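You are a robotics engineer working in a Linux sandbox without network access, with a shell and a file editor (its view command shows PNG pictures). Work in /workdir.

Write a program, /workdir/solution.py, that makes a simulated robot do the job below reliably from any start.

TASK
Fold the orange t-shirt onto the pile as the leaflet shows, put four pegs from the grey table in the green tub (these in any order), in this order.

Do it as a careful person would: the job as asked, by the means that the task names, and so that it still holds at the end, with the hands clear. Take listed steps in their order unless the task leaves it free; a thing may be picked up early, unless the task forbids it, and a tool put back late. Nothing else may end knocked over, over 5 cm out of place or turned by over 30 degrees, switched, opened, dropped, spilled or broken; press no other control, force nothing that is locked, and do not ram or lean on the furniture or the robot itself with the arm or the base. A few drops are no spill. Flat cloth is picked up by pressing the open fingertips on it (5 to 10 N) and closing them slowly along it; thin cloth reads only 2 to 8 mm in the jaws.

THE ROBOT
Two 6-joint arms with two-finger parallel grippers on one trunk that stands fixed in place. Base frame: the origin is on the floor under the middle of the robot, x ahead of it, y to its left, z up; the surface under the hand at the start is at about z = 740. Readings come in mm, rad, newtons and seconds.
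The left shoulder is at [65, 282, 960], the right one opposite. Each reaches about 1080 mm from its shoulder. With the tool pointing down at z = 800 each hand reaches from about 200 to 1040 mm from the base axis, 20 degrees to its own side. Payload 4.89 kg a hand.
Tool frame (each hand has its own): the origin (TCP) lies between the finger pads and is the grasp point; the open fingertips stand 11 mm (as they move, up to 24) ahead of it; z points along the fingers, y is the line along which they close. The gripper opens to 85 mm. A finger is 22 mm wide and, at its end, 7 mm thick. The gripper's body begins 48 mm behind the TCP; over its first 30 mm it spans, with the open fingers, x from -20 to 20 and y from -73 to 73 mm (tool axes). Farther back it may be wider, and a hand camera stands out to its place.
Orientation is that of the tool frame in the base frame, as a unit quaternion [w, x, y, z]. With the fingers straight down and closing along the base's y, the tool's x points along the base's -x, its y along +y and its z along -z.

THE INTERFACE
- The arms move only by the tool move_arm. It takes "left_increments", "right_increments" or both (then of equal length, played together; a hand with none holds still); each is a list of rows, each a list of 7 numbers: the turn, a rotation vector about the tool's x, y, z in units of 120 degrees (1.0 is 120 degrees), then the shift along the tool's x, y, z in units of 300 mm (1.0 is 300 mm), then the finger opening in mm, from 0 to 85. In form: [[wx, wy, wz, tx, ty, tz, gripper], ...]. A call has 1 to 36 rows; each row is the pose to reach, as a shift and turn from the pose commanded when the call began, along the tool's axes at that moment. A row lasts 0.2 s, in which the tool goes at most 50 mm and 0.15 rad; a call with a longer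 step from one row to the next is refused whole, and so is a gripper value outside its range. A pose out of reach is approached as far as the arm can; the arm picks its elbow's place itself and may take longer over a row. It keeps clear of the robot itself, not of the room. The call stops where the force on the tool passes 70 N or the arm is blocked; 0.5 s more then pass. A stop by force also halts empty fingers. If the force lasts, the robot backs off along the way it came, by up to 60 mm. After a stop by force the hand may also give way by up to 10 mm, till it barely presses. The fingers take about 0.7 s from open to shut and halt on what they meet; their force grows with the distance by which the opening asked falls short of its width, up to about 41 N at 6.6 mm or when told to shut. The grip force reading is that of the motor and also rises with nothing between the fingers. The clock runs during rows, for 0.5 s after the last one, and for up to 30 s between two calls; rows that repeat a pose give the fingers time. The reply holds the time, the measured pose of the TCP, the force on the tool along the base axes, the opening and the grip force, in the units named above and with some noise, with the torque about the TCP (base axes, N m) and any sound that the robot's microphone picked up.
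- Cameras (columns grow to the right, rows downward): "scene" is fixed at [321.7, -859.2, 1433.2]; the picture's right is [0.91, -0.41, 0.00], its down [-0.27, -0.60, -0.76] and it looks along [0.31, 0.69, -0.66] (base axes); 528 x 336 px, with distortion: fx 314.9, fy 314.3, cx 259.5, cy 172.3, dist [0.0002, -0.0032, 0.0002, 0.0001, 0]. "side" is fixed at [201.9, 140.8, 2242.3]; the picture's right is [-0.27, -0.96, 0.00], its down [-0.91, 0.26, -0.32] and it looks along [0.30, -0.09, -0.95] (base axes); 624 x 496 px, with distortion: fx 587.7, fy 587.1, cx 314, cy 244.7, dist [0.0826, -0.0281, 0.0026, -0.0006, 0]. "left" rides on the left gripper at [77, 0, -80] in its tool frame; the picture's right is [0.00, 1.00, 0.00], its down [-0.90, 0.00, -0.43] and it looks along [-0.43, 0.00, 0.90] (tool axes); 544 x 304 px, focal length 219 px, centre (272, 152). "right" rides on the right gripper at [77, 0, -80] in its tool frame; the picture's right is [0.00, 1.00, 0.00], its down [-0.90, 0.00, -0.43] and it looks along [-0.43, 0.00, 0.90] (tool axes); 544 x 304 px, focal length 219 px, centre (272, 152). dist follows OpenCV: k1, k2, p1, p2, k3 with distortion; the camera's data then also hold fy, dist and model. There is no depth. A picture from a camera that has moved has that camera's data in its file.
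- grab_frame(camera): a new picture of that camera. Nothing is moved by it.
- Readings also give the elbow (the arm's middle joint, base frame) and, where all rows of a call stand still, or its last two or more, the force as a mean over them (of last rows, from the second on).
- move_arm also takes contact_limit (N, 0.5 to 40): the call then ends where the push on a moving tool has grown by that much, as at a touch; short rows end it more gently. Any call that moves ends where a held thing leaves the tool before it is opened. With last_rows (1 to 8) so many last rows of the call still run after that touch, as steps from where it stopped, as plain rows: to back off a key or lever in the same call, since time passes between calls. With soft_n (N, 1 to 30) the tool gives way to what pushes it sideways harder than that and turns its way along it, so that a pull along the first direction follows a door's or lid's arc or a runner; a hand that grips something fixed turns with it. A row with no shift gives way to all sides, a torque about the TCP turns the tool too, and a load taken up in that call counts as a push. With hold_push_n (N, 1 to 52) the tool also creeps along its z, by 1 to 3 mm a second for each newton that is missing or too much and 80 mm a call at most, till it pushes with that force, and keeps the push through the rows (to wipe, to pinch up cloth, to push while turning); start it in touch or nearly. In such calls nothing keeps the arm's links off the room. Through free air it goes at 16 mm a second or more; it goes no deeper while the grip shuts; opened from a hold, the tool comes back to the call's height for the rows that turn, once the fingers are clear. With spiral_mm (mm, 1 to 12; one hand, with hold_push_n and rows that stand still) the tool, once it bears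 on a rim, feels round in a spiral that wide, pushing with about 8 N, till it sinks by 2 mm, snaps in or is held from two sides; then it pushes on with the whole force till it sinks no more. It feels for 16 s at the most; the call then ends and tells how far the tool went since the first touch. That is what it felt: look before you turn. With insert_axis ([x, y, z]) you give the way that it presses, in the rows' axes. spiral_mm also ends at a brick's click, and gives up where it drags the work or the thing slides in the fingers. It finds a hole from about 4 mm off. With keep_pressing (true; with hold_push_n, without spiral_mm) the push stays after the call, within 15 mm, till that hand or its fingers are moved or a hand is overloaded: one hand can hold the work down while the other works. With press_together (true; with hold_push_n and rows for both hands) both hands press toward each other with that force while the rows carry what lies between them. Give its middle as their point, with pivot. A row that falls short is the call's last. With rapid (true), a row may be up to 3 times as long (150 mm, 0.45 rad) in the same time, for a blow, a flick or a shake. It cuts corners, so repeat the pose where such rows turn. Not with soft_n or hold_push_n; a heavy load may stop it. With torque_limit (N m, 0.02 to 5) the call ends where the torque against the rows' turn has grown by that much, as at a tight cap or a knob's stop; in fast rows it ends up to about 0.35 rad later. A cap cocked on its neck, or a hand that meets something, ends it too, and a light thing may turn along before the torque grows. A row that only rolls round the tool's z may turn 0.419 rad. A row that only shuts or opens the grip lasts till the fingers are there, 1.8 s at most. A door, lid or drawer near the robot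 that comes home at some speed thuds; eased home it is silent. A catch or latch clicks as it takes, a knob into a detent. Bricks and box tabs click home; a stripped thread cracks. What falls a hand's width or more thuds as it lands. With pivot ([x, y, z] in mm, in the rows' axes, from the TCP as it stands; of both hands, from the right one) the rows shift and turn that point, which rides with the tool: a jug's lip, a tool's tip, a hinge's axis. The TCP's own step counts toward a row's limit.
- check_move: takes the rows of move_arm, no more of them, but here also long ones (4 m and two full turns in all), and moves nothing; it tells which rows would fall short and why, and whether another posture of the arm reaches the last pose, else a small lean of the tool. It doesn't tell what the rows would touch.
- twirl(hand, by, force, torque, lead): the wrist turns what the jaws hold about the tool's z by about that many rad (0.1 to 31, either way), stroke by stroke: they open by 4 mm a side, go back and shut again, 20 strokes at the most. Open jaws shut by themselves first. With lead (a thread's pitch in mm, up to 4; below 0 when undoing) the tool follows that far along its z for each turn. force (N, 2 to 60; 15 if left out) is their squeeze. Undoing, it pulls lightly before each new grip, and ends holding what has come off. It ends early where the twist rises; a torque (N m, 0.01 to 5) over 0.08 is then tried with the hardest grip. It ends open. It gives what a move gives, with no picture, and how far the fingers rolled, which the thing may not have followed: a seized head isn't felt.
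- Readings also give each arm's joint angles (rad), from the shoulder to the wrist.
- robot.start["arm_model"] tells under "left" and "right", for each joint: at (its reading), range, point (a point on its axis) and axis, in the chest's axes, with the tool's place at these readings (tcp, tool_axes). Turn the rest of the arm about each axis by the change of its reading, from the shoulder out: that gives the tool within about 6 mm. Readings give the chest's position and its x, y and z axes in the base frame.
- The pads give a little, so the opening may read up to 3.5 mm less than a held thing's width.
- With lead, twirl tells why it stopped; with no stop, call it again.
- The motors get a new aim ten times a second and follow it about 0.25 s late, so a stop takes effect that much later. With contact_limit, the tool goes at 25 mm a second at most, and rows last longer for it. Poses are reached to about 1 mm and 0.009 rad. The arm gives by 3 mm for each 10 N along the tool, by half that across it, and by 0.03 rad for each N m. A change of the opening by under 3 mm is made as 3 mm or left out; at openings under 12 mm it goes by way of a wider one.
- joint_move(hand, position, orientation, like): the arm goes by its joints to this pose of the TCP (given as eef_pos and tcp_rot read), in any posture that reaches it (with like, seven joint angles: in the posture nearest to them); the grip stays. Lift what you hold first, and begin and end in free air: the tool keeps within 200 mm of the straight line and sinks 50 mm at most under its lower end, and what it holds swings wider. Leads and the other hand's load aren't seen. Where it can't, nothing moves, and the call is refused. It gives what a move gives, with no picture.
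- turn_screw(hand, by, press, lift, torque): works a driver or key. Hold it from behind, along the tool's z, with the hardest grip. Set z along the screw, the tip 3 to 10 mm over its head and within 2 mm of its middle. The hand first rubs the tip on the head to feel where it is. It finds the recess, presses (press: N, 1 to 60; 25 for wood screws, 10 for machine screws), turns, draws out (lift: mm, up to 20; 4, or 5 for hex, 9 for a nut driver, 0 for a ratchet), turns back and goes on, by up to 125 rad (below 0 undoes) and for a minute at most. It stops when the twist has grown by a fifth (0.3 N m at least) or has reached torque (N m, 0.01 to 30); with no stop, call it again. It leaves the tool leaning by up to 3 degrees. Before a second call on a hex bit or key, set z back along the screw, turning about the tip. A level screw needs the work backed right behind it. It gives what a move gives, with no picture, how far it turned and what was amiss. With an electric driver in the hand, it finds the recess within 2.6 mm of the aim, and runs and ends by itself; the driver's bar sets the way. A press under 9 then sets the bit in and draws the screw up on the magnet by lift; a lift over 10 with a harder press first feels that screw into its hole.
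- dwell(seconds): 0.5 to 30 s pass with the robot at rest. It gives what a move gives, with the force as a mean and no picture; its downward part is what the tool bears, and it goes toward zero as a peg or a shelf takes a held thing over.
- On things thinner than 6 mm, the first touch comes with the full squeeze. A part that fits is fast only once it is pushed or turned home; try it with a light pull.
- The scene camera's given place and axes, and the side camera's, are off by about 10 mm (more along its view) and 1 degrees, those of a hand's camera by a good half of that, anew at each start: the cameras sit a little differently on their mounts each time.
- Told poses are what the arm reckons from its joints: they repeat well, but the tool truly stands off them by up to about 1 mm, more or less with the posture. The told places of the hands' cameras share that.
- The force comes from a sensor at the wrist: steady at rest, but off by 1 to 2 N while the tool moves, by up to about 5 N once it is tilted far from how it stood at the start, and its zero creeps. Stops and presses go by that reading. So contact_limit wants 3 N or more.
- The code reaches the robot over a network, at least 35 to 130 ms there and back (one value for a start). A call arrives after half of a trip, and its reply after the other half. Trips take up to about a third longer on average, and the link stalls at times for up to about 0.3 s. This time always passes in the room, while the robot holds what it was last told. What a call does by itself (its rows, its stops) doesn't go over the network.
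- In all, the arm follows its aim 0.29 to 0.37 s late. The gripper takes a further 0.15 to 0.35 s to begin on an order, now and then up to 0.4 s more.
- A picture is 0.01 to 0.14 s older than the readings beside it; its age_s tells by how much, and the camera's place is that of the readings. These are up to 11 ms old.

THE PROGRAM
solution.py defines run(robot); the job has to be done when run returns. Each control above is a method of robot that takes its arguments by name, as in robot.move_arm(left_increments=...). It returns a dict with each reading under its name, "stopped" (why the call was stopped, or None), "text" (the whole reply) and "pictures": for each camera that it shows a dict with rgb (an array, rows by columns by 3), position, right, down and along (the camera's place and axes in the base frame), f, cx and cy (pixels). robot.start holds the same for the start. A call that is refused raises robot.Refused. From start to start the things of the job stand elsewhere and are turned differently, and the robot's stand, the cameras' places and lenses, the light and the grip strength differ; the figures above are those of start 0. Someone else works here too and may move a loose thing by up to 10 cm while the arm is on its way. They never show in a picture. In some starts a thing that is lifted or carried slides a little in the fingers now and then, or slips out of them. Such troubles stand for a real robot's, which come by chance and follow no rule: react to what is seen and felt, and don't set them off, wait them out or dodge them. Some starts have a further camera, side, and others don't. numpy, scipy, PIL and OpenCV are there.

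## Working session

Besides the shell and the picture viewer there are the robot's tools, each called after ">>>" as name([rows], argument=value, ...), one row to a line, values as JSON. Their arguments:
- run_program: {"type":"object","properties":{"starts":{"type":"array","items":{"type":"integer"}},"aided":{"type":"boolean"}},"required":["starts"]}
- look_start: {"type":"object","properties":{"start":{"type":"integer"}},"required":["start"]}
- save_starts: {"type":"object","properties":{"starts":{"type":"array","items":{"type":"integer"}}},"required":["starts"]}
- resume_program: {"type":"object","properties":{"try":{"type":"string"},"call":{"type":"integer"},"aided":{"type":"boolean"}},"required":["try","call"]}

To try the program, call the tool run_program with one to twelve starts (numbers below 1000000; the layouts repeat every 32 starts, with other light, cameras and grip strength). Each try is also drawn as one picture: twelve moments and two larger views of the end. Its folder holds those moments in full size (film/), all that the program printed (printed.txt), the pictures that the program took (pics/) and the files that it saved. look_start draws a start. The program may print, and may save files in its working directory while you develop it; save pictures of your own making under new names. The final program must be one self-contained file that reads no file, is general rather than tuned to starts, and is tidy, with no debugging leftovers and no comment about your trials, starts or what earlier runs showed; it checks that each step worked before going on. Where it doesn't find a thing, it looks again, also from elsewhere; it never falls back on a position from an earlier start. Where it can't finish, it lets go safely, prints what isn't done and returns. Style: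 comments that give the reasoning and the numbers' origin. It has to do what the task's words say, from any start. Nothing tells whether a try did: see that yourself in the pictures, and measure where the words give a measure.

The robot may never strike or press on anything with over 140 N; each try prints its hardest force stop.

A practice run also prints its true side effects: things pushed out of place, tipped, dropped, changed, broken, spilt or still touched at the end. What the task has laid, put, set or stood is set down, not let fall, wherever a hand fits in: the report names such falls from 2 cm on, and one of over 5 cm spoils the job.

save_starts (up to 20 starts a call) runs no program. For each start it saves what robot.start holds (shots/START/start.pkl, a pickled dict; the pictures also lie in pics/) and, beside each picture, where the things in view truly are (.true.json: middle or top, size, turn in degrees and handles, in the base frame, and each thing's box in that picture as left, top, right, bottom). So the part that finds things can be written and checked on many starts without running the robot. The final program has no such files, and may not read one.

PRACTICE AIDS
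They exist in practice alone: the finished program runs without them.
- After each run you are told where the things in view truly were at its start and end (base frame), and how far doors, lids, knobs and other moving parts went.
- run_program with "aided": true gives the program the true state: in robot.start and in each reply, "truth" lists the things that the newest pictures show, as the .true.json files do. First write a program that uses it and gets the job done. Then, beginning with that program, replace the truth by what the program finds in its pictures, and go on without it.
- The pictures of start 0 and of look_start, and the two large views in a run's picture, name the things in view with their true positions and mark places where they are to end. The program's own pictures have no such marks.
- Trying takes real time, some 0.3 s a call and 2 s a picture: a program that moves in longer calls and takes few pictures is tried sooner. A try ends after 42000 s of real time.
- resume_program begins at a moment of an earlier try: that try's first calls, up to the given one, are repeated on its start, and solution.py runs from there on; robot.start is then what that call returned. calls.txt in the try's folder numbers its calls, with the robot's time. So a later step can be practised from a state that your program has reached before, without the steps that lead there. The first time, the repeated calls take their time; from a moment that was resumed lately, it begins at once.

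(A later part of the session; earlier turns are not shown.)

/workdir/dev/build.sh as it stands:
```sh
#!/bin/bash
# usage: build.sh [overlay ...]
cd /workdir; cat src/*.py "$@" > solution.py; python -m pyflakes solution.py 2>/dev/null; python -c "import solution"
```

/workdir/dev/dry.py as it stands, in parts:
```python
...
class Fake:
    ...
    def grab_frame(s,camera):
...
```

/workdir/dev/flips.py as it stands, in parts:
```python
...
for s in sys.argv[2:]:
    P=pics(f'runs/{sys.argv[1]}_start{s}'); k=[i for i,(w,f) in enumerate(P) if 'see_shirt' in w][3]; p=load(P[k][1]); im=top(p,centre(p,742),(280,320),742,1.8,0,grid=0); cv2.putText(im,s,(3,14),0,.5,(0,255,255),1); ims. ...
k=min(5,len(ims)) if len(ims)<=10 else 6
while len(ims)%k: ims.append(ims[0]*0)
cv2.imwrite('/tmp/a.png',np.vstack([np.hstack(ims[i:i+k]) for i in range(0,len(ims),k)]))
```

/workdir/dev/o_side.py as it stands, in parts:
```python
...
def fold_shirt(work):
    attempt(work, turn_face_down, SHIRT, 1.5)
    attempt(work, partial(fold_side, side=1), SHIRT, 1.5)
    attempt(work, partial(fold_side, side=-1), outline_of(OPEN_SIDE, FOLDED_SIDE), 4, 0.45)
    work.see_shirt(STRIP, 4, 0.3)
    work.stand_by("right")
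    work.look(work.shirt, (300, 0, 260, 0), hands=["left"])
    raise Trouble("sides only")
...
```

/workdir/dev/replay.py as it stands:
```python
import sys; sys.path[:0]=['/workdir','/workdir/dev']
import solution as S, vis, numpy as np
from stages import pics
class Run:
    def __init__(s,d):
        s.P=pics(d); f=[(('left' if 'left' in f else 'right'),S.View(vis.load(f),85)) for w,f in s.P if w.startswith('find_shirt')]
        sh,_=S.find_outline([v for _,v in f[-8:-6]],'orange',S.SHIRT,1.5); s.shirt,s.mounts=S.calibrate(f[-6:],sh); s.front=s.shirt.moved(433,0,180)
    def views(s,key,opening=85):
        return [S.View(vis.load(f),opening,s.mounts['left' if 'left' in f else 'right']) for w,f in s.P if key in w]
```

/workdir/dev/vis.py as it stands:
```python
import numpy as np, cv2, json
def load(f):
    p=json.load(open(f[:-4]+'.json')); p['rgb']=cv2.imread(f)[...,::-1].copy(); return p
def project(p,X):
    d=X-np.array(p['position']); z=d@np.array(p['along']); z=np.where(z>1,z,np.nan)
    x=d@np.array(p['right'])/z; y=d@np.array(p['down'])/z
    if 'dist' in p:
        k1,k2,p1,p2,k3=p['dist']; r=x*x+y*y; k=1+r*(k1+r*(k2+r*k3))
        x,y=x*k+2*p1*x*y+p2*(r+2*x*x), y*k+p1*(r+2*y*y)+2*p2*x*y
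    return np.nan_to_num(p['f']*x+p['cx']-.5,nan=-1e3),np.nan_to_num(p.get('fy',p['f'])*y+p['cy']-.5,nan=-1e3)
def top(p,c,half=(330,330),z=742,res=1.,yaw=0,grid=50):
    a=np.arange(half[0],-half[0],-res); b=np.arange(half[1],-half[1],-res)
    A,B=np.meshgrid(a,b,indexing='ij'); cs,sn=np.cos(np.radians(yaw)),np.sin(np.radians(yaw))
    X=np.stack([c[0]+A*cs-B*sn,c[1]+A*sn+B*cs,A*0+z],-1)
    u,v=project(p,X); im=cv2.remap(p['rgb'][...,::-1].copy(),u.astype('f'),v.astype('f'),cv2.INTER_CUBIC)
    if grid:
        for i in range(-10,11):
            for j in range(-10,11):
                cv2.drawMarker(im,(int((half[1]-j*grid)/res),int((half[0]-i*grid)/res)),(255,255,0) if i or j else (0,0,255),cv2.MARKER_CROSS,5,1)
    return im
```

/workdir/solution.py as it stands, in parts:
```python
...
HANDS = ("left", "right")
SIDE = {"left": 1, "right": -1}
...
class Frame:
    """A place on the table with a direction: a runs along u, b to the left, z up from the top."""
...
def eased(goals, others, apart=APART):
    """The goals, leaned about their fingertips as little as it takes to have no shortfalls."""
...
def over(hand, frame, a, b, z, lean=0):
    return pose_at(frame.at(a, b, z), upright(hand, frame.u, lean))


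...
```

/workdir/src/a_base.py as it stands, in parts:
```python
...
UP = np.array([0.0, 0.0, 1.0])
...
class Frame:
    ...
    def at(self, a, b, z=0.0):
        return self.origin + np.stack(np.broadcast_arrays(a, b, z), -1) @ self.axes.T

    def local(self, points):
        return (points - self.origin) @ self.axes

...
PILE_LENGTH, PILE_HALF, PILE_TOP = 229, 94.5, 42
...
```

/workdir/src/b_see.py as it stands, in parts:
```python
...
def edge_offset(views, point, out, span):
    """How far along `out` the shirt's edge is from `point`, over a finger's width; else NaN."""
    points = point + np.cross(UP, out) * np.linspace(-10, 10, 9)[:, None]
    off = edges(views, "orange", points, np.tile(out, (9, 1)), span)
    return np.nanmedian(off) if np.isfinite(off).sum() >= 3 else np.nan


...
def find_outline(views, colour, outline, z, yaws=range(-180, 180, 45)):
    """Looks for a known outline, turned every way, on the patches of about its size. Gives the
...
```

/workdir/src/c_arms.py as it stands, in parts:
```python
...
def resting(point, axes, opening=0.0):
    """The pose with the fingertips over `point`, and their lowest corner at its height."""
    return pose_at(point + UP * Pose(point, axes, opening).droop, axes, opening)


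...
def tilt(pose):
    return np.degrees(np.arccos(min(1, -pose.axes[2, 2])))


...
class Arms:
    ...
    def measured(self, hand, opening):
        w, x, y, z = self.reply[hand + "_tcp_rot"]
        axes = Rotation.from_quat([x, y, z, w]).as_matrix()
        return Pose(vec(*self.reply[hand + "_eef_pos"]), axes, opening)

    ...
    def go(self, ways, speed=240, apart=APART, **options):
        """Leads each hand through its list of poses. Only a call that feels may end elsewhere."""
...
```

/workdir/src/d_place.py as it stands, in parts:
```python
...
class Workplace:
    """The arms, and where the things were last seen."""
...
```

>>> run_program(starts=[29,30,14,1,2,25,3,7,15,20,22,28], aided=true)

```text
start 29: the program ran to its end; ended at 112 s after 82 calls; force stops 0; side effects: none; picture: runs/030_start29/film.png
truly, at the start (base frame, mm): orange t-shirt middle [571.0, -30.0, 742.0], its own corners (two of the hem, then the upper outer ends) [[331.0, 124.0, 742.0], [349.0, -208.0, 742.0], [699.0, -276.0, 743.0], [673.0, 228.0, 743.0]], the middle of its top edge [774.0, -19.0, 742.0], 100% lying open; peg middle [1005.0, -284.0, 748.0], turned -30.0 degrees; peg middle [794.0, 354.0, 748.0], turned -105.0 degrees; peg middle [904.0, -404.0, 748.0], turned -83.0 degrees; peg middle [670.0, 269.0, 748.0], turned -165.0 degrees; green tub middle [408.0, 333.0, 767.0], turned -11.0 degrees; folded t-shirt middle [569.0, -429.0, 771.0], turned -83.0 degrees; folded t-shirt middle [571.0, -433.0, 750.0], turned -85.0 degrees
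truly, at the end (base frame, mm): orange t-shirt middle [539.0, -38.0, 747.0], its own corners (two of the hem, then the upper outer ends) [[755.0, 7.0, 748.0], [750.0, -52.0, 753.0], [423.0, 6.0, 758.0], [433.0, -97.0, 750.0]], the middle of its top edge [342.0, -41.0, 742.0], 54% lying open; peg middle [1005.0, -284.0, 748.0], turned -30.0 degrees; peg middle [794.0, 354.0, 748.0], turned -105.0 degrees; peg middle [904.0, -404.0, 748.0], turned -83.0 degrees; peg middle [670.0, 269.0, 748.0], turned -165.0 degrees; folded t-shirt middle [569.0, -429.0, 771.0], turned -83.0 degrees; folded t-shirt middle [571.0, -433.0, 750.0], turned -85.0 degrees; leaflet middle [963.0, -8.0, 873.0], turned -89.0 degrees
A (1.15, 58, 40, 2)
A (1.15, 58, 40, 2)
The shirt is not on the pile and the pegs are not in the tub: sides only.

start 30: the program ran to its end; ended at 110 s after 82 calls; force stops 0; side effects: none; picture: runs/030_start30/film.png
truly, at the start (base frame, mm): orange t-shirt middle [642.0, 27.0, 742.0], its own corners (two of the hem, then the upper outer ends) [[402.0, 182.0, 742.0], [419.0, -151.0, 742.0], [769.0, -219.0, 743.0], [744.0, 285.0, 743.0]], the middle of its top edge [845.0, 37.0, 742.0], 100% lying open; peg middle [684.0, 525.0, 748.0], turned -58.0 degrees; green tub top [576.0, 350.0, 743.0], turned -7.0 degrees; peg middle [546.0, -555.0, 748.0], turned 36.0 degrees; peg middle [996.0, -348.0, 748.0], turned 127.0 degrees; peg middle [922.0, 567.0, 748.0], turned -165.0 degrees; folded t-shirt middle [598.0, -363.0, 771.0], turned -93.0 degrees; green tub middle [576.0, 350.0, 767.0], turned -7.0 degrees; folded t-shirt middle [596.0, -374.0, 750.0], turned -95.0 degrees
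truly, at the end (base frame, mm): orange t-shirt middle [617.0, 24.0, 747.0], its own corners (two of the hem, then the upper outer ends) [[835.0, 72.0, 755.0], [836.0, -42.0, 759.0], [523.0, 85.0, 759.0], [503.0, 0.0, 754.0]], the middle of its top edge [420.0, 32.0, 742.0], 53% lying open; peg middle [684.0, 525.0, 748.0], turned -58.0 degrees; green tub top [577.0, 353.0, 743.0], turned -7.0 degrees; peg middle [546.0, -555.0, 748.0], turned 36.0 degrees; peg middle [996.0, -348.0, 748.0], turned 127.0 degrees; peg middle [922.0, 567.0, 748.0], turned -165.0 degrees; folded t-shirt middle [598.0, -363.0, 771.0], turned -93.0 degrees; folded t-shirt middle [596.0, -374.0, 750.0], turned -95.0 degrees; leaflet middle [1066.0, -33.0, 873.0], turned -77.0 degrees; green tub middle [577.0, 353.0, 767.0], turned -7.0 degrees
A (1.15, 58, 40, 2)
A (1.15, 58, 40, 2)
The shirt is not on the pile and the pegs are not in the tub: sides only.

start 14: the program ran to its end; ended at 109 s after 81 calls; force stops 0; side effects: none; picture: runs/030_start14/film.png
truly, at the start (base frame, mm): orange t-shirt middle [650.0, 3.0, 742.0], its own corners (two of the hem, then the upper outer ends) [[403.0, 144.0, 742.0], [437.0, -187.0, 742.0], [790.0, -237.0, 743.0], [738.0, 265.0, 743.0]], the middle of its top edge [852.0, 23.0, 742.0], 100% lying open; peg middle [1020.0, 319.0, 748.0], turned -19.0 degrees; green tub top [683.0, 396.0, 743.0], turned -5.0 degrees; peg middle [905.0, -353.0, 748.0], turned 58.0 degrees; peg middle [803.0, -400.0, 748.0], turned 90.0 degrees; peg middle [453.0, 452.0, 748.0], turned 162.0 degrees; green tub middle [683.0, 396.0, 767.0], turned -5.0 degrees; folded t-shirt middle [519.0, -429.0, 771.0], turned -79.0 degrees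; folded t-shirt middle [521.0, -431.0, 750.0], turned -81.0 degrees
truly, at the end (base frame, mm): orange t-shirt middle [621.0, -1.0, 746.0], its own corners (two of the hem, then the upper outer ends) [[835.0, 60.0, 755.0], [842.0, -12.0, 757.0], [508.0, 36.0, 753.0], [516.0, -66.0, 746.0]], the middle of its top edge [424.0, -13.0, 742.0], 54% lying open; peg middle [1020.0, 319.0, 748.0], turned -19.0 degrees; green tub top [683.0, 396.0, 743.0], turned -5.0 degrees; peg middle [905.0, -353.0, 748.0], turned 58.0 degrees; peg middle [803.0, -400.0, 748.0], turned 90.0 degrees; peg middle [453.0, 452.0, 748.0], turned 162.0 degrees; folded t-shirt middle [519.0, -429.0, 771.0], turned -79.0 degrees; leaflet middle [995.0, -56.0, 873.0], turned -84.0 degrees; folded t-shirt middle [521.0, -431.0, 750.0], turned -81.0 degrees; green tub middle [683.0, 396.0, 767.0], turned -5.0 degrees
B (0.5, 58, 40, 2)
B (0.5, 58, 40, 2)
The shirt is not on the pile and the pegs are not in the tub: sides only.

start 1: the program ran to its end; ended at 100 s after 80 calls; force stops 0; side effects: none; picture: runs/030_start1/film.png
truly, at the start (base frame, mm): orange t-shirt middle [521.0, -130.0, 742.0], its own corners (two of the hem, then the upper outer ends) [[281.0, 24.0, 742.0], [299.0, -308.0, 742.0], [649.0, -376.0, 743.0], [623.0, 128.0, 743.0]], the middle of its top edge [724.0, -119.0, 742.0], 100% lying open; peg middle [504.0, 470.0, 748.0], turned -23.0 degrees; green tub top [462.0, 285.0, 743.0], turned 52.0 degrees; peg middle [759.0, 192.0, 748.0], turned 170.0 degrees; peg middle [945.0, -542.0, 748.0], turned -14.0 degrees; peg middle [706.0, -484.0, 748.0], turned -162.0 degrees; green tub middle [462.0, 285.0, 767.0], turned 52.0 degrees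; folded t-shirt middle [422.0, -546.0, 771.0], turned -81.0 degrees; folded t-shirt middle [424.0, -549.0, 750.0], turned -84.0 degrees
truly, at the end (base frame, mm): orange t-shirt middle [491.0, -130.0, 747.0], its own corners (two of the hem, then the upper outer ends) [[710.0, -83.0, 757.0], [705.0, -160.0, 753.0], [378.0, -79.0, 753.0], [393.0, -175.0, 751.0]], the middle of its top edge [293.0, -133.0, 742.0], 55% lying open; peg middle [504.0, 470.0, 748.0], turned -23.0 degrees; green tub top [462.0, 285.0, 743.0], turned 52.0 degrees; peg middle [759.0, 192.0, 748.0], turned 170.0 degrees; peg middle [945.0, -542.0, 748.0], turned -14.0 degrees; peg middle [706.0, -484.0, 748.0], turned -162.0 degrees; folded t-shirt middle [422.0, -546.0, 771.0], turned -81.0 degrees; folded t-shirt middle [424.0, -549.0, 750.0], turned -84.0 degrees; leaflet middle [890.0, -141.0, 873.0], turned -97.0 degrees
F (1.15, 28, 15, 2)
F (1.15, 28, 15, 2)
The shirt is not on the pile and the pegs are not in the tub: sides only.

start 2: the program ran to its end; ended at 104 s after 80 calls; force stops 0; side effects: none; picture: runs/030_start2/film.png
truly, at the start (base frame, mm): orange t-shirt middle [513.0, -2.0, 742.0], its own corners (two of the hem, then the upper outer ends) [[281.0, 164.0, 742.0], [282.0, -169.0, 742.0], [628.0, -254.0, 743.0], [627.0, 250.0, 743.0]], the middle of its top edge [716.0, -2.0, 742.0], 100% lying open; peg middle [659.0, -370.0, 748.0], turned 27.0 degrees; peg middle [754.0, 523.0, 748.0], turned 157.0 degrees; peg middle [942.0, 390.0, 748.0], turned 10.0 degrees; peg middle [663.0, -514.0, 748.0], turned 87.0 degrees; green tub middle [461.0, 428.0, 767.0], turned 17.0 degrees; folded t-shirt middle [420.0, -458.0,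 771.0], turned -99.0 degrees; folded t-shirt middle [417.0, -472.0, 750.0], turned -102.0 degrees
truly, at the end (base frame, mm): orange t-shirt middle [482.0, 1.0, 747.0], its own corners (two of the hem, then the upper outer ends) [[704.0, 38.0, 757.0], [692.0, -43.0, 756.0], [381.0, 48.0, 756.0], [376.0, -43.0, 756.0]], the middle of its top edge [284.0, 9.0, 742.0], 53% lying open; peg middle [659.0, -370.0, 748.0], turned 27.0 degrees; peg middle [754.0, 523.0, 748.0], turned 157.0 degrees; peg middle [942.0, 390.0, 748.0], turned 10.0 degrees; peg middle [663.0, -514.0, 748.0], turned 87.0 degrees; folded t-shirt middle [420.0, -458.0, 771.0], turned -99.0 degrees; folded t-shirt middle [417.0, -472.0, 750.0], turned -102.0 degrees; leaflet middle [891.0, -62.0, 873.0], turned -82.0 degrees
C (0.8, 28, 40, 2)
C (0.8, 28, 40, 2)
The shirt is not on the pile and the pegs are not in the tub: sides only.

start 25: the program ran to its end; ended at 109 s after 81 calls; force stops 0; side effects: none; picture: runs/030_start25/film.png
truly, at the start (base frame, mm): orange t-shirt middle [519.0, 101.0, 742.0], its own corners (two of the hem, then the upper outer ends) [[287.0, 267.0, 742.0], [288.0, -66.0, 742.0], [635.0, -151.0, 743.0], [633.0, 354.0, 743.0]], the middle of its top edge [722.0, 102.0, 742.0], 100% lying open; peg middle [780.0, -234.0, 748.0], turned 121.0 degrees; green tub top [413.0, 579.0, 743.0], turned -139.0 degrees; peg middle [631.0, 466.0, 748.0], turned -34.0 degrees; peg middle [888.0, 523.0, 748.0], turned 144.0 degrees; peg middle [565.0, -552.0, 748.0], turned -5.0 degrees; green tub middle [413.0, 579.0, 767.0], turned -139.0 degrees; folded t-shirt middle [479.0, -364.0, 771.0], turned -78.0 degrees; folded t-shirt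 middle [482.0, -366.0, 750.0], turned -81.0 degrees; leaflet middle [888.0, 109.0, 873.0], turned -77.0 degrees
truly, at the end (base frame, mm): orange t-shirt middle [487.0, 101.0, 747.0], its own corners (two of the hem, then the upper outer ends) [[708.0, 129.0, 758.0], [706.0, 56.0, 756.0], [378.0, 161.0, 757.0], [377.0, 51.0, 752.0]], the middle of its top edge [290.0, 113.0, 742.0], 53% lying open; peg middle [780.0, -234.0, 748.0], turned 121.0 degrees; green tub top [413.0, 579.0, 743.0], turned -139.0 degrees; peg middle [631.0, 466.0, 748.0], turned -34.0 degrees; peg middle [888.0, 523.0, 748.0], turned 144.0 degrees; peg middle [565.0, -552.0, 748.0], turned -5.0 degrees; folded t-shirt middle [479.0, -364.0, 771.0], turned -78.0 degrees; folded t-shirt middle [482.0, -366.0, 750.0], turned -81.0 degrees; leaflet middle [890.0, 109.0, 873.0], turned -78.0 degrees
C (0.8, 28, 40, 2)
C (0.8, 28, 40, 2)
The shirt is not on the pile and the pegs are not in the tub: sides only.

start 3: the program ran to its end; ended at 105 s after 81 calls; force stops 0; side effects: none; picture: runs/030_start3/film.png
truly, at the start (base frame, mm): orange t-shirt middle [644.0, 5.0, 742.0], its own corners (two of the hem, then the upper outer ends) [[404.0, 159.0, 742.0], [422.0, -173.0, 742.0], [772.0, -241.0, 743.0], [745.0, 263.0, 743.0]], the middle of its top edge [847.0, 16.0, 742.0], 100% lying open; peg middle [852.0, -422.0, 748.0], turned -173.0 degrees; green tub top [529.0, 382.0, 743.0], turned -109.0 degrees; peg middle [719.0, 437.0, 748.0], turned -140.0 degrees; peg middle [856.0, -342.0, 748.0], turned 127.0 degrees; peg middle [954.0, 420.0, 748.0], turned 95.0 degrees; green tub middle [529.0, 382.0, 767.0], turned -109.0 degrees; folded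 t-shirt middle [578.0, -411.0, 771.0], turned -92.0 degrees; folded t-shirt middle [576.0, -422.0, 750.0], turned -95.0 degrees
truly, at the end (base frame, mm): orange t-shirt middle [614.0, 0.0, 748.0], its own corners (two of the hem, then the upper outer ends) [[820.0, 77.0, 751.0], [827.0, -17.0, 771.0], [494.0, 38.0, 754.0], [515.0, -47.0, 750.0]], the middle of its top edge [418.0, -4.0, 742.0], 53% lying open; peg middle [852.0, -422.0, 748.0], turned -173.0 degrees; green tub top [529.0, 382.0, 743.0], turned -109.0 degrees; peg middle [719.0, 437.0, 748.0], turned -140.0 degrees; peg middle [856.0, -342.0, 748.0], turned 127.0 degrees; peg middle [954.0, 420.0, 748.0], turned 95.0 degrees; folded t-shirt middle [578.0, -411.0, 771.0], turned -92.0 degrees; folded t-shirt middle [576.0, -422.0, 750.0], turned -95.0 degrees; leaflet middle [1074.0, 15.0, 873.0], turned -102.0 degrees
D (1.5, 58, 40, 2)
D (1.5, 58, 40, 2)
The shirt is not on the pile and the pegs are not in the tub: sides only.

start 7: the program ran to its end; ended at 106 s after 80 calls; force stops 0; side effects: none; picture: runs/030_start7/film.png
truly, at the start (base frame, mm): orange t-shirt middle [671.0, -30.0, 742.0], its own corners (two of the hem, then the upper outer ends) [[431.0, 124.0, 742.0], [449.0, -208.0, 742.0], [799.0, -276.0, 743.0], [773.0, 228.0, 743.0]], the middle of its top edge [874.0, -19.0, 742.0], 100% lying open; peg middle [963.0, -566.0, 748.0], turned 39.0 degrees; green tub top [669.0, 388.0, 743.0], turned -93.0 degrees; peg middle [914.0, -403.0, 748.0], turned -36.0 degrees; peg middle [886.0, 223.0, 748.0], turned -161.0 degrees; peg middle [811.0, 358.0, 748.0], turned -25.0 degrees; green tub middle [669.0, 388.0, 767.0], turned -93.0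 degrees; folded t-shirt middle [582.0, -411.0, 771.0], turned -81.0 degrees; folded t-shirt middle [585.0, -413.0, 750.0], turned -83.0 degrees
truly, at the end (base frame, mm): orange t-shirt middle [634.0, -15.0, 747.0], its own corners (two of the hem, then the upper outer ends) [[852.0, 47.0, 755.0], [854.0, -34.0, 747.0], [517.0, 39.0, 757.0], [537.0, -67.0, 753.0]], the middle of its top edge [437.0, -26.0, 742.0], 53% lying open; peg middle [963.0, -566.0, 748.0], turned 39.0 degrees; green tub top [669.0, 388.0, 743.0], turned -93.0 degrees; peg middle [914.0, -403.0, 748.0], turned -36.0 degrees; peg middle [886.0, 223.0, 748.0], turned -161.0 degrees; peg middle [811.0, 358.0, 748.0], turned -25.0 degrees; folded t-shirt middle [582.0, -411.0, 771.0], turned -81.0 degrees; folded t-shirt middle [585.0, -413.0, 750.0], turned -83.0 degrees; leaflet middle [1077.0, -101.0, 873.0], turned -77.0 degrees; green tub middle [669.0, 388.0, 767.0], turned -93.0 degrees
F (1.15, 28, 15, 2)
F (1.15, 28, 15, 2)
The shirt is not on the pile and the pegs are not in the tub: sides only.

start 15: the program ran to its end; ended at 106 s after 80 calls; force stops 0; side effects: none; picture: runs/030_start15/film.png
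truly, at the start (base frame, mm): orange t-shirt middle [687.0, -8.0, 742.0], its own corners (two of the hem, then the upper outer ends) [[454.0, 156.0, 742.0], [458.0, -177.0, 742.0], [804.0, -259.0, 743.0], [799.0, 246.0, 743.0]], the middle of its top edge [890.0, -6.0, 742.0], 100% lying open; peg middle [922.0, -498.0, 748.0], turned 34.0 degrees; green tub top [506.0, 473.0, 743.0], turned -96.0 degrees; peg middle [820.0, -415.0, 748.0], turned -21.0 degrees; peg middle [895.0, 439.0, 748.0], turned 16.0 degrees; peg middle [1021.0, 286.0, 748.0], turned -158.0 degrees; folded t-shirt middle [553.0, -340.0, 771.0], turned -88.0 degrees; folded t-shirt middle [553.0, -348.0, 750.0], turned -91.0 degrees; green tub middle [506.0, 473.0, 767.0], turned -96.0 degrees
truly, at the end (base frame, mm): orange t-shirt middle [657.0, 60.0, 748.0], its own corners (two of the hem, then the upper outer ends) [[881.0, 102.0, 753.0], [876.0, 24.0, 757.0], [553.0, 107.0, 755.0], [548.0, 21.0, 764.0]], the middle of its top edge [458.0, 68.0, 742.0], 53% lying open; peg middle [922.0, -498.0, 748.0], turned 34.0 degrees; green tub top [506.0, 473.0, 743.0], turned -96.0 degrees; peg middle [820.0, -415.0, 748.0], turned -21.0 degrees; peg middle [895.0, 439.0, 748.0], turned 16.0 degrees; peg middle [1021.0, 286.0, 748.0], turned -158.0 degrees; folded t-shirt middle [553.0, -340.0, 771.0], turned -88.0 degrees; folded t-shirt middle [553.0, -348.0, 750.0], turned -91.0 degrees; leaflet middle [1075.0, -3.0, 873.0], turned -79.0 degrees
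F (1.15, 28, 15, 2)
F (1.15, 28, 15, 2)
The shirt is not on the pile and the pegs are not in the tub: sides only.

start 20: the program ran to its end; ended at 119 s after 82 calls; force stops 0; side effects: none; picture: runs/030_start20/film.png
truly, at the start (base frame, mm): orange t-shirt middle [604.0, 66.0, 742.0], its own corners (two of the hem, then the upper outer ends) [[363.0, 219.0, 742.0], [383.0, -113.0, 742.0], [733.0, -179.0, 743.0], [704.0, 325.0, 743.0]], the middle of its top edge [807.0, 78.0, 742.0], 100% lying open; peg middle [947.0, 353.0, 748.0], turned -160.0 degrees; green tub top [571.0, 537.0, 743.0], turned 123.0 degrees; peg middle [934.0, -404.0, 748.0], turned -176.0 degrees; peg middle [483.0, -502.0, 748.0], turned -63.0 degrees; peg middle [819.0, 423.0, 748.0], turned 109.0 degrees; folded t-shirt middle [531.0, -287.0, 771.0], turned -80.0 degrees; folded t-shirt middle [533.0, -289.0, 750.0], turned -82.0 degrees; green tub middle [571.0, 537.0, 767.0], turned 123.0 degrees
truly, at the end (base frame, mm): orange t-shirt middle [570.0, 112.0, 747.0], its own corners (two of the hem, then the upper outer ends) [[785.0, 175.0, 751.0], [791.0, 79.0, 756.0], [461.0, 160.0, 759.0], [470.0, 60.0, 758.0]], the middle of its top edge [371.0, 107.0, 742.0], 54% lying open; peg middle [947.0, 353.0, 748.0], turned -160.0 degrees; green tub top [571.0, 537.0, 743.0], turned 123.0 degrees; peg middle [934.0, -404.0, 748.0], turned -176.0 degrees; peg middle [483.0, -502.0, 748.0], turned -63.0 degrees; peg middle [819.0, 423.0, 748.0], turned 109.0 degrees; folded t-shirt middle [531.0, -287.0, 771.0], turned -80.0 degrees; folded t-shirt middle [533.0, -289.0, 750.0], turned -82.0 degrees; leaflet middle [1032.0, -32.0, 873.0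], turned -86.0 degrees
E (0.8, 58, 40, 10)
E (0.8, 58, 40, 10)
The shirt is not on the pile and the pegs are not in the tub: sides only.

start 22: the program ran to its end; ended at 102 s after 80 calls; force stops 0; side effects: none; picture: runs/030_start22/film.png
truly, at the start (base frame, mm): orange t-shirt middle [631.0, -15.0, 742.0], its own corners (two of the hem, then the upper outer ends) [[406.0, 160.0, 742.0], [393.0, -172.0, 742.0], [736.0, -272.0, 743.0], [756.0, 232.0, 743.0]], the middle of its top edge [834.0, -24.0, 742.0], 100% lying open; peg middle [984.0, 402.0, 748.0], turned 64.0 degrees; green tub top [570.0, 336.0, 743.0], turned 173.0 degrees; peg middle [764.0, -449.0, 748.0], turned -151.0 degrees; peg middle [572.0, -621.0, 748.0], turned -163.0 degrees; peg middle [791.0, 468.0, 748.0], turned -40.0 degrees; green tub middle [570.0, 336.0, 767.0], turned 173.0 degrees; folded t-shirt middle [535.0, -427.0, 771.0], turned -74.0 degrees; folded t-shirt middle [537.0, -429.0, 750.0], turned -77.0 degrees
truly, at the end (base frame, mm): orange t-shirt middle [601.0, -26.0, 747.0], its own corners (two of the hem, then the upper outer ends) [[823.0, -6.0, 757.0], [816.0, -80.0, 752.0], [499.0, 32.0, 757.0], [491.0, -66.0, 759.0]], the middle of its top edge [404.0, -3.0, 742.0], 53% lying open; peg middle [984.0, 402.0, 748.0], turned 64.0 degrees; green tub top [570.0, 336.0, 743.0], turned 173.0 degrees; peg middle [764.0, -449.0, 748.0], turned -151.0 degrees; peg middle [572.0, -621.0, 748.0], turned -163.0 degrees; peg middle [791.0, 468.0, 748.0], turned -40.0 degrees; folded t-shirt middle [535.0, -427.0, 771.0], turned -74.0 degrees; folded t-shirt middle [537.0, -429.0, 750.0], turned -77.0 degrees; leaflet middle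 [1009.0, -60.0, 873.0], turned -81.0 degrees; green tub middle [570.0, 336.0, 767.0], turned 173.0 degrees
F (1.15, 28, 15, 2)
F (1.15, 28, 15, 2)
The shirt is not on the pile and the pegs are not in the tub: sides only.

start 28: the program ran to its end; ended at 105 s after 80 calls; force stops 0; side effects: none; picture: runs/030_start28/film.png
truly, at the start (base frame, mm): orange t-shirt middle [621.0, 70.0, 742.0], its own corners (two of the hem, then the upper outer ends) [[381.0, 224.0, 742.0], [399.0, -108.0, 742.0], [749.0, -176.0, 743.0], [723.0, 328.0, 743.0]], the middle of its top edge [824.0, 81.0, 742.0], 100% lying open; peg middle [441.0, 591.0, 748.0], turned -167.0 degrees; green tub top [593.0, 451.0, 743.0], turned 29.0 degrees; peg middle [741.0, -225.0, 748.0], turned -17.0 degrees; peg middle [398.0, 447.0, 748.0], turned -79.0 degrees; peg middle [867.0, -196.0, 748.0], turned -59.0 degrees; green tub middle [593.0, 451.0, 767.0], turned 29.0 degrees; folded t-shirt middle [521.0, -309.0, 771.0], turned -98.0 degrees; folded t-shirt middle [518.0, -323.0, 750.0], turned -101.0 degrees; leaflet middle [997.0, 171.0, 873.0], turned -86.0 degrees
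truly, at the end (base frame, mm): orange t-shirt middle [591.0, 99.0, 747.0], its own corners (two of the hem, then the upper outer ends) [[808.0, 147.0, 757.0], [816.0, 70.0, 751.0], [486.0, 141.0, 757.0], [494.0, 58.0, 753.0]], the middle of its top edge [392.0, 95.0, 742.0], 54% lying open; peg middle [441.0, 591.0, 748.0], turned -167.0 degrees; green tub top [593.0, 451.0, 743.0], turned 29.0 degrees; peg middle [741.0, -225.0, 748.0], turned -17.0 degrees; peg middle [398.0, 447.0, 748.0], turned -79.0 degrees; peg middle [867.0, -196.0, 748.0], turned -59.0 degrees; folded t-shirt middle [521.0, -309.0, 771.0], turned -98.0 degrees; folded t-shirt middle [518.0, -323.0, 750.0], turned -101.0 degrees; leaflet middle [997.0, 171.0, 873.0], turned -86.0 degrees; green tub middle [593.0, 451.0, 767.0], turned 29.0 degrees
F (1.15, 28, 15, 2)
F (1.15, 28, 15, 2)
The shirt is not on the pile and the pegs are not in the tub: sides only.
```

```bash
cd /workdir; cat > /tmp/h.py <<'E'
import sys; sys.path[:0]=['/workdir','/workdir/dev']
from replay import *
from vis import top, load
import cv2
I=lambda L:' '.join('--' if np.isnan(x) else '%3d'%int(round(x)) for x in L)
ims=[]
for s in sys.argv[2:]:
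    d=f'runs/{sys.argv[1]}_start{s}'
    w=Run(d); A=w.views('see_shirt'); front=w.front; v=open(d+'/printed.txt').read()[0]
    sh,_=S.find_outline(A[2:4],'orange',S.SHIRT,1.5,[front.yaw])
    V=A[-2:]+w.views('look')[-1:]
    print(s,v,' | '.join(I([94.5+S.edge_offset(V,sh.at(a,d*94.5,4),d*sh.v,40) for a in np.linspace(30,410,7)]) for d in (1,-1)))
    im=top(load(w.P[-1][1]),sh.at(300,0)[:2],(160,120),744,0.8,sh.yaw,grid=0)
    for b in (-94.5,94.5): cv2.line(im,(int((120+b)/.8),0),(int((120+b)/.8),400),(255,0,0),1)
    cv2.putText(im,s+v,(3,14),0,.5,(0,0,0),1); ims.append(im)
while len(ims)%6: ims.append(ims[0]*0)
cv2.imwrite('/tmp/a.png',np.vstack([np.hstack(ims[i:i+6]) for i in range(0,len(ims),6)]))
E
python /tmp/h.py 030 29 30 14 2 25 3 20 1 7 15 22 28
```

```text
29 A  98  97  92  91  91  91  93 |  87  89  91  93  92  92  90
30 A  90 109  93  88  87  85  86 |  66  77  85  93  99 107 111
14 B 100  99  95  96  96  99 101 |  86  88  90  92  93  92  89
2 C  95  95  91  93  93  94  95 |  84  90  91  96  96  95  94
25 C  98  96  91  89  91  90  86 |  79  87  90  95  97  97  96
3 D  95  95  90  90  89  89  92 |  94  96  95  95  93  86  74
20 E  95  94  91  93  93  97 101 |  76  84  86  90  95  96  98
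1 F  99  99  93  93  94  95  96 |  83  89  90  94  96  96  94
7 F  98  96  92  95  95 101 104 |  79  84  85  87  87  87  84
15 F  86  90  88  87  88  92  96 |  80  85  87  91  94  95  95
22 F  98  95  90  87  88  89  92 |  80  87  90  94  96  96  96
28 F  99  99  94  93  93  94  95 |  79  85  87  91  94  94  95
```

View /tmp/a.png

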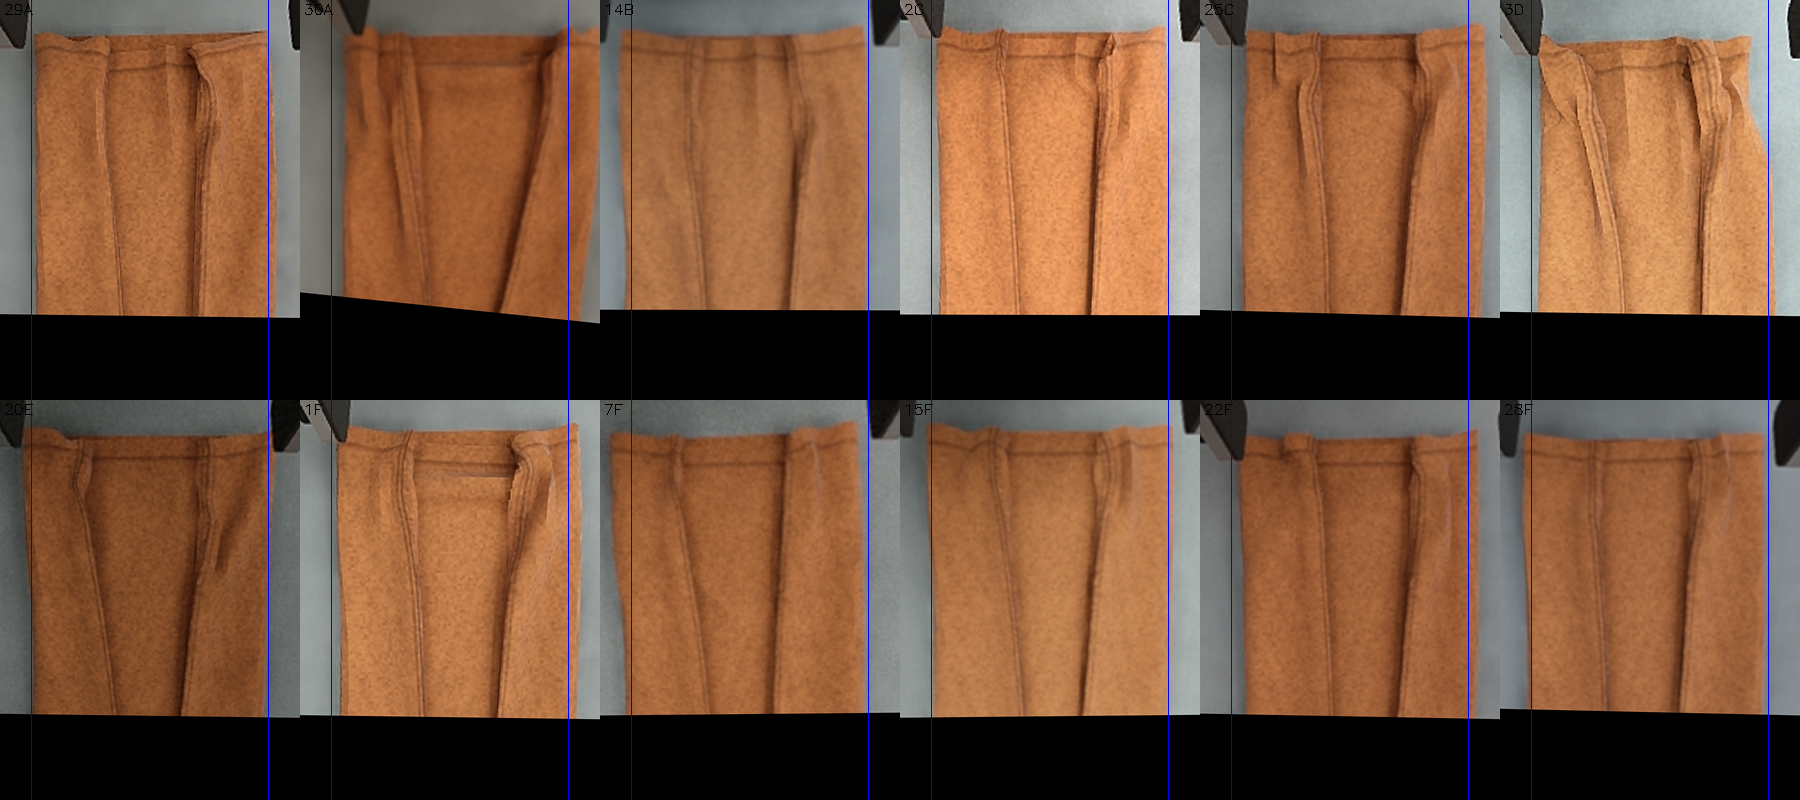

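```bash
cd /workdir; for s in 6 1 2 18; do echo == $s; grep "lay_on_pile\|PILE" runs/029_start$s/log.txt | grep -v "pic\|stroke" | cut -c1-170; done; cat > /tmp/j.py <<'E'
import sys; sys.path[:0]=['/workdir','/workdir/dev']
from solution import *
for s,p,yaw in ((6,(418,-464),0),(1,(422,-545),9),(2,(420,-457),-9),(18,(677,-405),0),(29,(567,-428),7)):
    f=Frame(p,yaw); print(s)
    for a,z in ((155,280),(155,222),(60,167),(-40,97),(-90,66)):
        P=eased({h:over(h,f,a,70*d,z) for h,d in SIDE.items()},{})
        print('  ',a,z,[(h,(P[h].axes[:,2]@f.axes).round(2).tolist(),(P[h].axes[:,1]@f.axes).round(2).tolist()) for h in HANDS])
E
python /tmp/j.py
```

```text
== 6
122.5 1649s attempt.lay_on_pile.take_hold.travel.travel l tip[452   1  61] err[0.3 1.  0.2] w42.2 f[-1  0  0] r tip[ 461 -139   61] err[-0.6 -1.2 -1.1] w41.6 f[0 0 0]  
124.9 1733s attempt.lay_on_pile.take_hold l tip[431  -1   7] err[ 0.1 -0.3 -0.4] w42.2 f[0 0 1] r tip[ 443 -140    7] err[-0.7  0.4  0.3] w41.6 f[0 0 0]  
128.0 1893s attempt.lay_on_pile.take_hold l tip[412  -3   8] err[ 1.6 -0.8  6. ] w7.7 f[ 2 -1  8] r tip[ 424 -141    7] err[1.4 0.5 4.7] w7.0 f[2 0 8]  
130.7 2035s attempt.lay_on_pile l tip[283 -10 280] err[ 0.   1.2 -2.7] w7.0 f[ 0  0 -1] r tip[ 292 -149  280] err[-0.7  0.4 -2.4] w6.7 f[0 0 0]  
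136.4 2367s attempt.lay_on_pile l tip[ 328 -410   57] err[-1.3  0.4  0.5] w7.0 f[-1 -1  4] r tip[ 346 -549   56] err[0.5 0.  0.2] w6.7 f[0 0 2]  
PILE [ 418.2 -464.1  740. ] 9.0 misfit [13. -5.  3. 17.]
== 1
116.6 1622s attempt.lay_on_pile.take_hold.travel.travel l tip[517 -56  61] err[-0.5  0.4 -0.3] w41.9 f[0 0 1] r tip[ 520 -196   61] err[-0.2 -0.6  0. ] w41.9 f[0 1 0]  
118.1 1662s attempt.lay_on_pile.take_hold l tip[498 -57   7] err[0.1 0.1 0.6] w41.9 f[0 0 2] r tip[ 501 -197    7] err[ 0.5 -0.6  0.2] w41.9 f[0 1 1]  
121.2 1841s attempt.lay_on_pile.take_hold l tip[479 -58   8] err[ 1.6 -0.3  5.1] w7.7 f[ 2 -1  8] r tip[ 482 -197    9] err[1.5 0.2 6.3] w6.7 f[2 0 7]  
124.0 1991s attempt.lay_on_pile l tip[341 -64 280] err[-0.3 -0.9 -2. ] w7.0 f[ 0  0 -1] r tip[ 348 -204  280] err[-0.5  0.6 -3.1] w6.7 f[ 0  0 -1]  
129.7 2324s attempt.lay_on_pile l tip[ 322 -492   60] err[-0.6 -0.1 -2.9] w7.0 f[0 0 5] r tip[ 347 -630   57] err[ 0.1 -0.4  0.1] w6.7 f[0 0 2]  
PILE [ 422.2 -544.8  740. ] 9.4 misfit [ 8.  5.  4. 11.]
== 2
122.0 1713s attempt.lay_on_pile.take_hold.travel.travel l tip[507  63  61] err[-0.8 -0.4 -0.6] w41.6 f[0 1 0] r tip[502 -77  61] err[-0.3 -1.8 -0.9] w41.6 f[0 0 1]  
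123.7 1749s attempt.lay_on_pile.take_hold l tip[486  63   7] err[ 0.5 -0.2  0.3] w41.6 f[1 1 0] r tip[484 -77   7] err[ 0.6 -0.5  1.4] w41.6 f[0 0 1]  
126.8 1928s attempt.lay_on_pile.take_hold l tip[468  63   8] err[ 2.5 -0.7  5.1] w7.6 f[2 0 7] r tip[466 -76   8] err[2.3 0.8 5.7] w7.6 f[1 2 8]  
129.5 2074s attempt.lay_on_pile l tip[332  68 280] err[-0.4  0.9 -2.1] w7.2 f[ 0 -1  0] r tip[328 -72 280] err[-1.5 -0.9 -2. ] w7.6 f[0 1 0]  
135.6 2425s attempt.lay_on_pile l tip[ 343 -377   56] err[-3.1  0.9 -1.4] w7.2 f[ 0 -1  3] r tip[ 320 -515   56] err[-2.9 -0.3 -0.6] w7.6 f[0 1 3]  
PILE [ 420.  -457.2  740. ] -8.5 misfit [ 7.  4. 16.  7.]
== 18
124.0 1846s attempt.lay_on_pile.take_hold.travel.travel l tip[651  89  61] err[ 0.  -0.4  0.5] w42.0 f[ 1 -1  1] r tip[662 -51  61] err[ 0.1 -0.5 -0.5] w41.5 f[ 0 -1  1] 
125.6 1882s attempt.lay_on_pile.take_hold l tip[643  88   7] err[ 0.6 -0.1  0.5] w42.0 f[ 1 -1  0] r tip[639 -52   7] err[-0.2  0.2 -0.1] w42.0 f[0 0 1]  
128.7 2073s attempt.lay_on_pile.take_hold l tip[625  88   7] err[2.1 0.4 4.7] w7.2 f[ 4 -1  7] r tip[620 -52   6] err[1.  0.5 3.9] w7.9 f[1 1 6]  
131.5 2238s attempt.lay_on_pile l tip[485  85 280] err[-1.7 -0.3 -2.9] w6.8 f[ 1  0 -1] r tip[488 -55 280] err[-1.3  0.  -3.4] w7.6 f[ 0  0 -1]  
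137.4 2556s attempt.lay_on_pile l tip[ 570 -367   58] err[-2.  -0.7 -1.1] w6.8 f[3 0 3] r tip[ 617 -499   56] err[-0.6 -0.5 -1.6] w7.6 f[-1  0  4]  
PILE [ 677.5 -405.   740. ] 16.9 misfit [2. 4. 3. 2.]
6
   155 280 [('left', [0.21, -0.33, -0.92], [0.98, 0.04, 0.21]), ('right', [0.0, 0.0, -1.0], [-1.0, 0.0, 0.0])]
   155 222 [('left', [0.17, -0.27, -0.95], [0.98, 0.02, 0.17]), ('right', [0.0, 0.0, -1.0], [-1.0, 0.0, 0.0])]
   60 167 [('left', [0.05, -0.1, -0.99], [1.0, 0.0, 0.05]), ('right', [0.0, 0.0, -1.0], [-1.0, 0.0, 0.0])]
   -40 97 [('left', [-0.01, -0.01, -1.0], [1.0, -0.0, -0.01]), ('right', [0.01, 0.01, -1.0], [-1.0, 0.0, -0.01])]
   -90 66 [('left', [-0.05, -0.03, -1.0], [1.0, -0.0, -0.05]), ('right', [0.01, 0.01, -1.0], [-1.0, 0.0, -0.01])]
1
   155 280 [('left', [0.19, -0.51, -0.84], [0.98, 0.05, 0.19]), ('right', [0.0, 0.0, -1.0], [-1.0, 0.0, 0.0])]
   155 222 [('left', [0.17, -0.45, -0.88], [0.99, 0.04, 0.17]), ('right', [0.0, 0.0, -1.0], [-1.0, 0.0, 0.0])]
   60 167 [('left', [0.09, -0.32, -0.94], [1.0, 0.01, 0.09]), ('right', [0.0, 0.0, -1.0], [-1.0, 0.0, 0.0])]
   -40 97 [('left', [0.01, -0.2, -0.98], [1.0, 0.0, 0.01]), ('right', [0.01, 0.02, -1.0], [-1.0, 0.0, -0.01])]
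   -90 66 [('left', [-0.2, -0.19, -0.96], [0.98, -0.02, -0.2]), ('right', [-0.04, -0.03, -1.0], [-1.0, 0.0, 0.04])]
2
   155 280 [('left', [0.3, -0.35, -0.89], [0.95, 0.06, 0.3]), ('right', [0.0, 0.0, -1.0], [-1.0, -0.0, 0.0])]
   155 222 [('left', [0.26, -0.3, -0.92], [0.96, 0.04, 0.26]), ('right', [0.0, 0.0, -1.0], [-1.0, -0.0, 0.0])]
   60 167 [('left', [0.08, -0.11, -0.99], [1.0, 0.0, 0.08]), ('right', [0.0, 0.0, -1.0], [-1.0, -0.0, 0.0])]
   -40 97 [('left', [0.0, 0.0, -1.0], [1.0, 0.0, 0.0]), ('right', [0.0, 0.0, -1.0], [-1.0, -0.0, 0.0])]
   -90 66 [('left', [0.0, 0.0, -1.0], [1.0, 0.0, 0.0]), ('right', [0.0, 0.0, -1.0], [-1.0, -0.0, 0.0])]
18
   155 280 [('left', [0.57, -0.6, -0.56], [0.79, 0.22, 0.57]), ('right', [0.0, 0.0, -1.0], [-1.0, 0.0, 0.0])]
   155 222 [('left', [0.54, -0.57, -0.62], [0.82, 0.19, 0.54]), ('right', [0.0, 0.0, -1.0], [-1.0, 0.0, 0.0])]
   60 167 [('left', [0.31, -0.35, -0.88], [0.95, 0.06, 0.31]), ('right', [0.0, 0.0, -1.0], [-1.0, 0.0, 0.0])]
   -40 97 [('left', [0.11, -0.15, -0.98], [0.99, 0.01, 0.11]), ('right', [0.0, 0.0, -1.0], [-1.0, 0.0, 0.0])]
   -90 66 [('left', [0.03, -0.05, -1.0], [1.0, 0.0, 0.03]), ('right', [0.0, 0.0, -1.0], [-1.0, 0.0, 0.0])]
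29
   155 280 [('left', [0.28, -0.44, -0.85], [0.96, 0.07, 0.28]), ('right', [0.0, 0.0, -1.0], [-1.0, 0.0, 0.0])]
   155 222 [('left', [0.25, -0.39, -0.89], [0.97, 0.05, 0.25]), ('right', [0.0, 0.0, -1.0], [-1.0, 0.0, 0.0])]
   60 167 [('left', [0.12, -0.21, -0.97], [0.99, 0.01, 0.12]), ('right', [0.0, 0.0, -1.0], [-1.0, 0.0, 0.0])]
   -40 97 [('left', [0.01, -0.03, -1.0], [1.0, 0.0, 0.01]), ('right', [0.0, 0.0, -1.0], [-1.0, 0.0, 0.0])]
   -90 66 [('left', [0.0, 0.0, -1.0], [1.0, -0.0, 0.0]), ('right', [0.0, 0.0, -1.0], [-1.0, 0.0, 0.0])]
```

```bash
cd /workdir; tail -40 dev/o_rel2.py; awk '$2>117 && $2<150' runs/029_start6/calls.txt | tr '\n' ';'; grep "stroke" runs/029_start{6,1,11}/log.txt | cut -c1-200
```

```text
def _shape(work, tag):
    r = work.robot.grab_frame(camera="right"); arms = work.arms
    T = [t for t in r.get("truth", []) if "orange" in t["name"]]
    f = {h: np.round(arms.reply[h + "_contact_force"], 1).tolist() for h in HANDS}
    print(tag, {h[0]: (arms.pose[h].tip.round().tolist(), arms.width(h), f[h]) for h in HANDS}, T and (T[0]["corners"], T[0]["top_z"]))
    work.robot.grab_frame(camera="left")

def run(robot):
    work = Workplace(robot); arms = work.arms
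    for h in HANDS: arms.pose[h] = arms.pose[h]._replace(opening=0.)
    _shape(work, "start")
    home = dict(arms.pose)
    for k, (hands, path) in enumerate(_PATH):
        ways = {}
        for h in hands:
            p = home[h]; y = outward(p, vec(1, 0, 0)); y = unit(y * (1, 1, 0))
            ways[h] = [pose_at(p.tip + y * (min(o, 30) / 2 + run) + UP * z, p.axes, o) for run, z, o in path]
        try: arms.go(ways, apart=None)
        except Trouble as t: print(t)
        _shape(work, f"step{k}")
R = ["right"]; L = ["left"]
_PATH = [(HANDS, [(0, 6, 0)]), (R, [(0,6,3),(0,6,9),(0,6,18),(0,6,30)]), (R, [(0,18,30),(0,45,30)]), (L, [(0,6,3),(0,6,9),(0,6,18),(0,6,30)]), (L, [(0,18,30),(0,60,30)])]
73 117.7 s move_arm;74 117.8 s grab_frame;75 118.0 s grab_frame;76 122.5 s move_arm;77 122.6 s grab_frame;78 122.7 s grab_frame;79 124.9 s move_arm;80 128.0 s move_arm;81 130.7 s move_arm;82 136.4 s move_arm;83 143.2 s move_arm;runs/029_start6/log.txt:143.2 2787s attempt.lay_on_pile.stroke_off r tip[ 363 -657  145] err[ 3.8  3.8 -0.5] w30.1 f[0 0 0]  
runs/029_start6/log.txt:151.2 3135s attempt.lay_on_pile.stroke_off l tip[ 310 -301  146] err[ 3.2  3.6 -2.9] w30.1 f[ 0 -1  0]  
runs/029_start1/log.txt:136.6 2757s attempt.lay_on_pile.stroke_off r tip[ 365 -739  145] err[ 2.7  2.8 -0.9] w30.1 f[0 1 0]  
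runs/029_start1/log.txt:142.9 3015s attempt.lay_on_pile.stroke_off l tip[ 304 -384  151] err[ 6.3 -2.3 -6.1] w30.1 f[0 1 2]  
runs/029_start11/log.txt:159.4 3084s attempt.lay_on_pile.stroke_off r tip[ 298 -731  145] err[ 2.1  2.  -4.5] w29.9 f[ 0  0 -1]  
runs/029_start11/log.txt:167.1 3386s attempt.lay_on_pile.stroke_off l tip[ 327 -373  150] err[ 1.9 -0.  -5.1] w29.9 f[ 0 -1  0]  
```

```bash
cd /workdir; cat > dev/o_rel3.py <<'E'

def _shape(work, tag):
    r = work.robot.grab_frame(camera="scene"); arms = work.arms
    T = [t for t in r.get("truth", []) if "orange" in t["name"]]
    f = {h: np.round(arms.reply[h + "_contact_force"], 1).tolist() for h in HANDS}
    P = work.pile
    print(tag, {h[0]: (P.local(arms.measured(h, arms.pose[h].opening).tip).round().astype(int).tolist(), round(tilt(arms.pose[h])), f[h]) for h in HANDS}, T and (P.local(np.array([list(c[:2]) + [740] for c in T[0]["corners"]]))[:, :2].round().astype(int).tolist(), T[0]["top_z"]))

def stroke_off(work, hand, frame):
    pose = work.arms.pose[hand]
    a, b, low = frame.local(pose.tip - UP * pose.droop)
    top = PILE_TOP + 22
    for part in ([*[(0, 0, low, opening) for opening in (4, 10, 18, 30, 30)], (0, 0, top, 30),
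            (0, 0, top + 10, 30), (0, 0, top + 26, 30), *[(0, 0, top + 26, 0)] * 4],
            [(run, 0, top, 0) for run in range(0, 41, 8)], [(45, 0, top + 15, 0),
            (45, 5, top + 40, 30), (35, 40, top + 70, 30), (0, 110, top + 80, 30)]):
        work.arms.go({hand: [resting(frame.at(a - run, b + SIDE[hand] * aside, z), pose.axes, opening) for run, aside, z, opening in part]})
        _shape(work, hand)

def run(robot):
    work = Workplace(robot); arms = work.arms
    work.pile = Frame((418.2, -464.1), 9.0)
    for h in HANDS: arms.pose[h] = arms.pose[h]._replace(opening=0.)
    _shape(work, "start")
    for h in HANDS: work.robot.grab_frame(camera=h)
    for h in ("right", "left"): stroke_off(work, h, work.pile)
E
dev/build.sh dev/o_rel3.py
```

```text
(no output)
```

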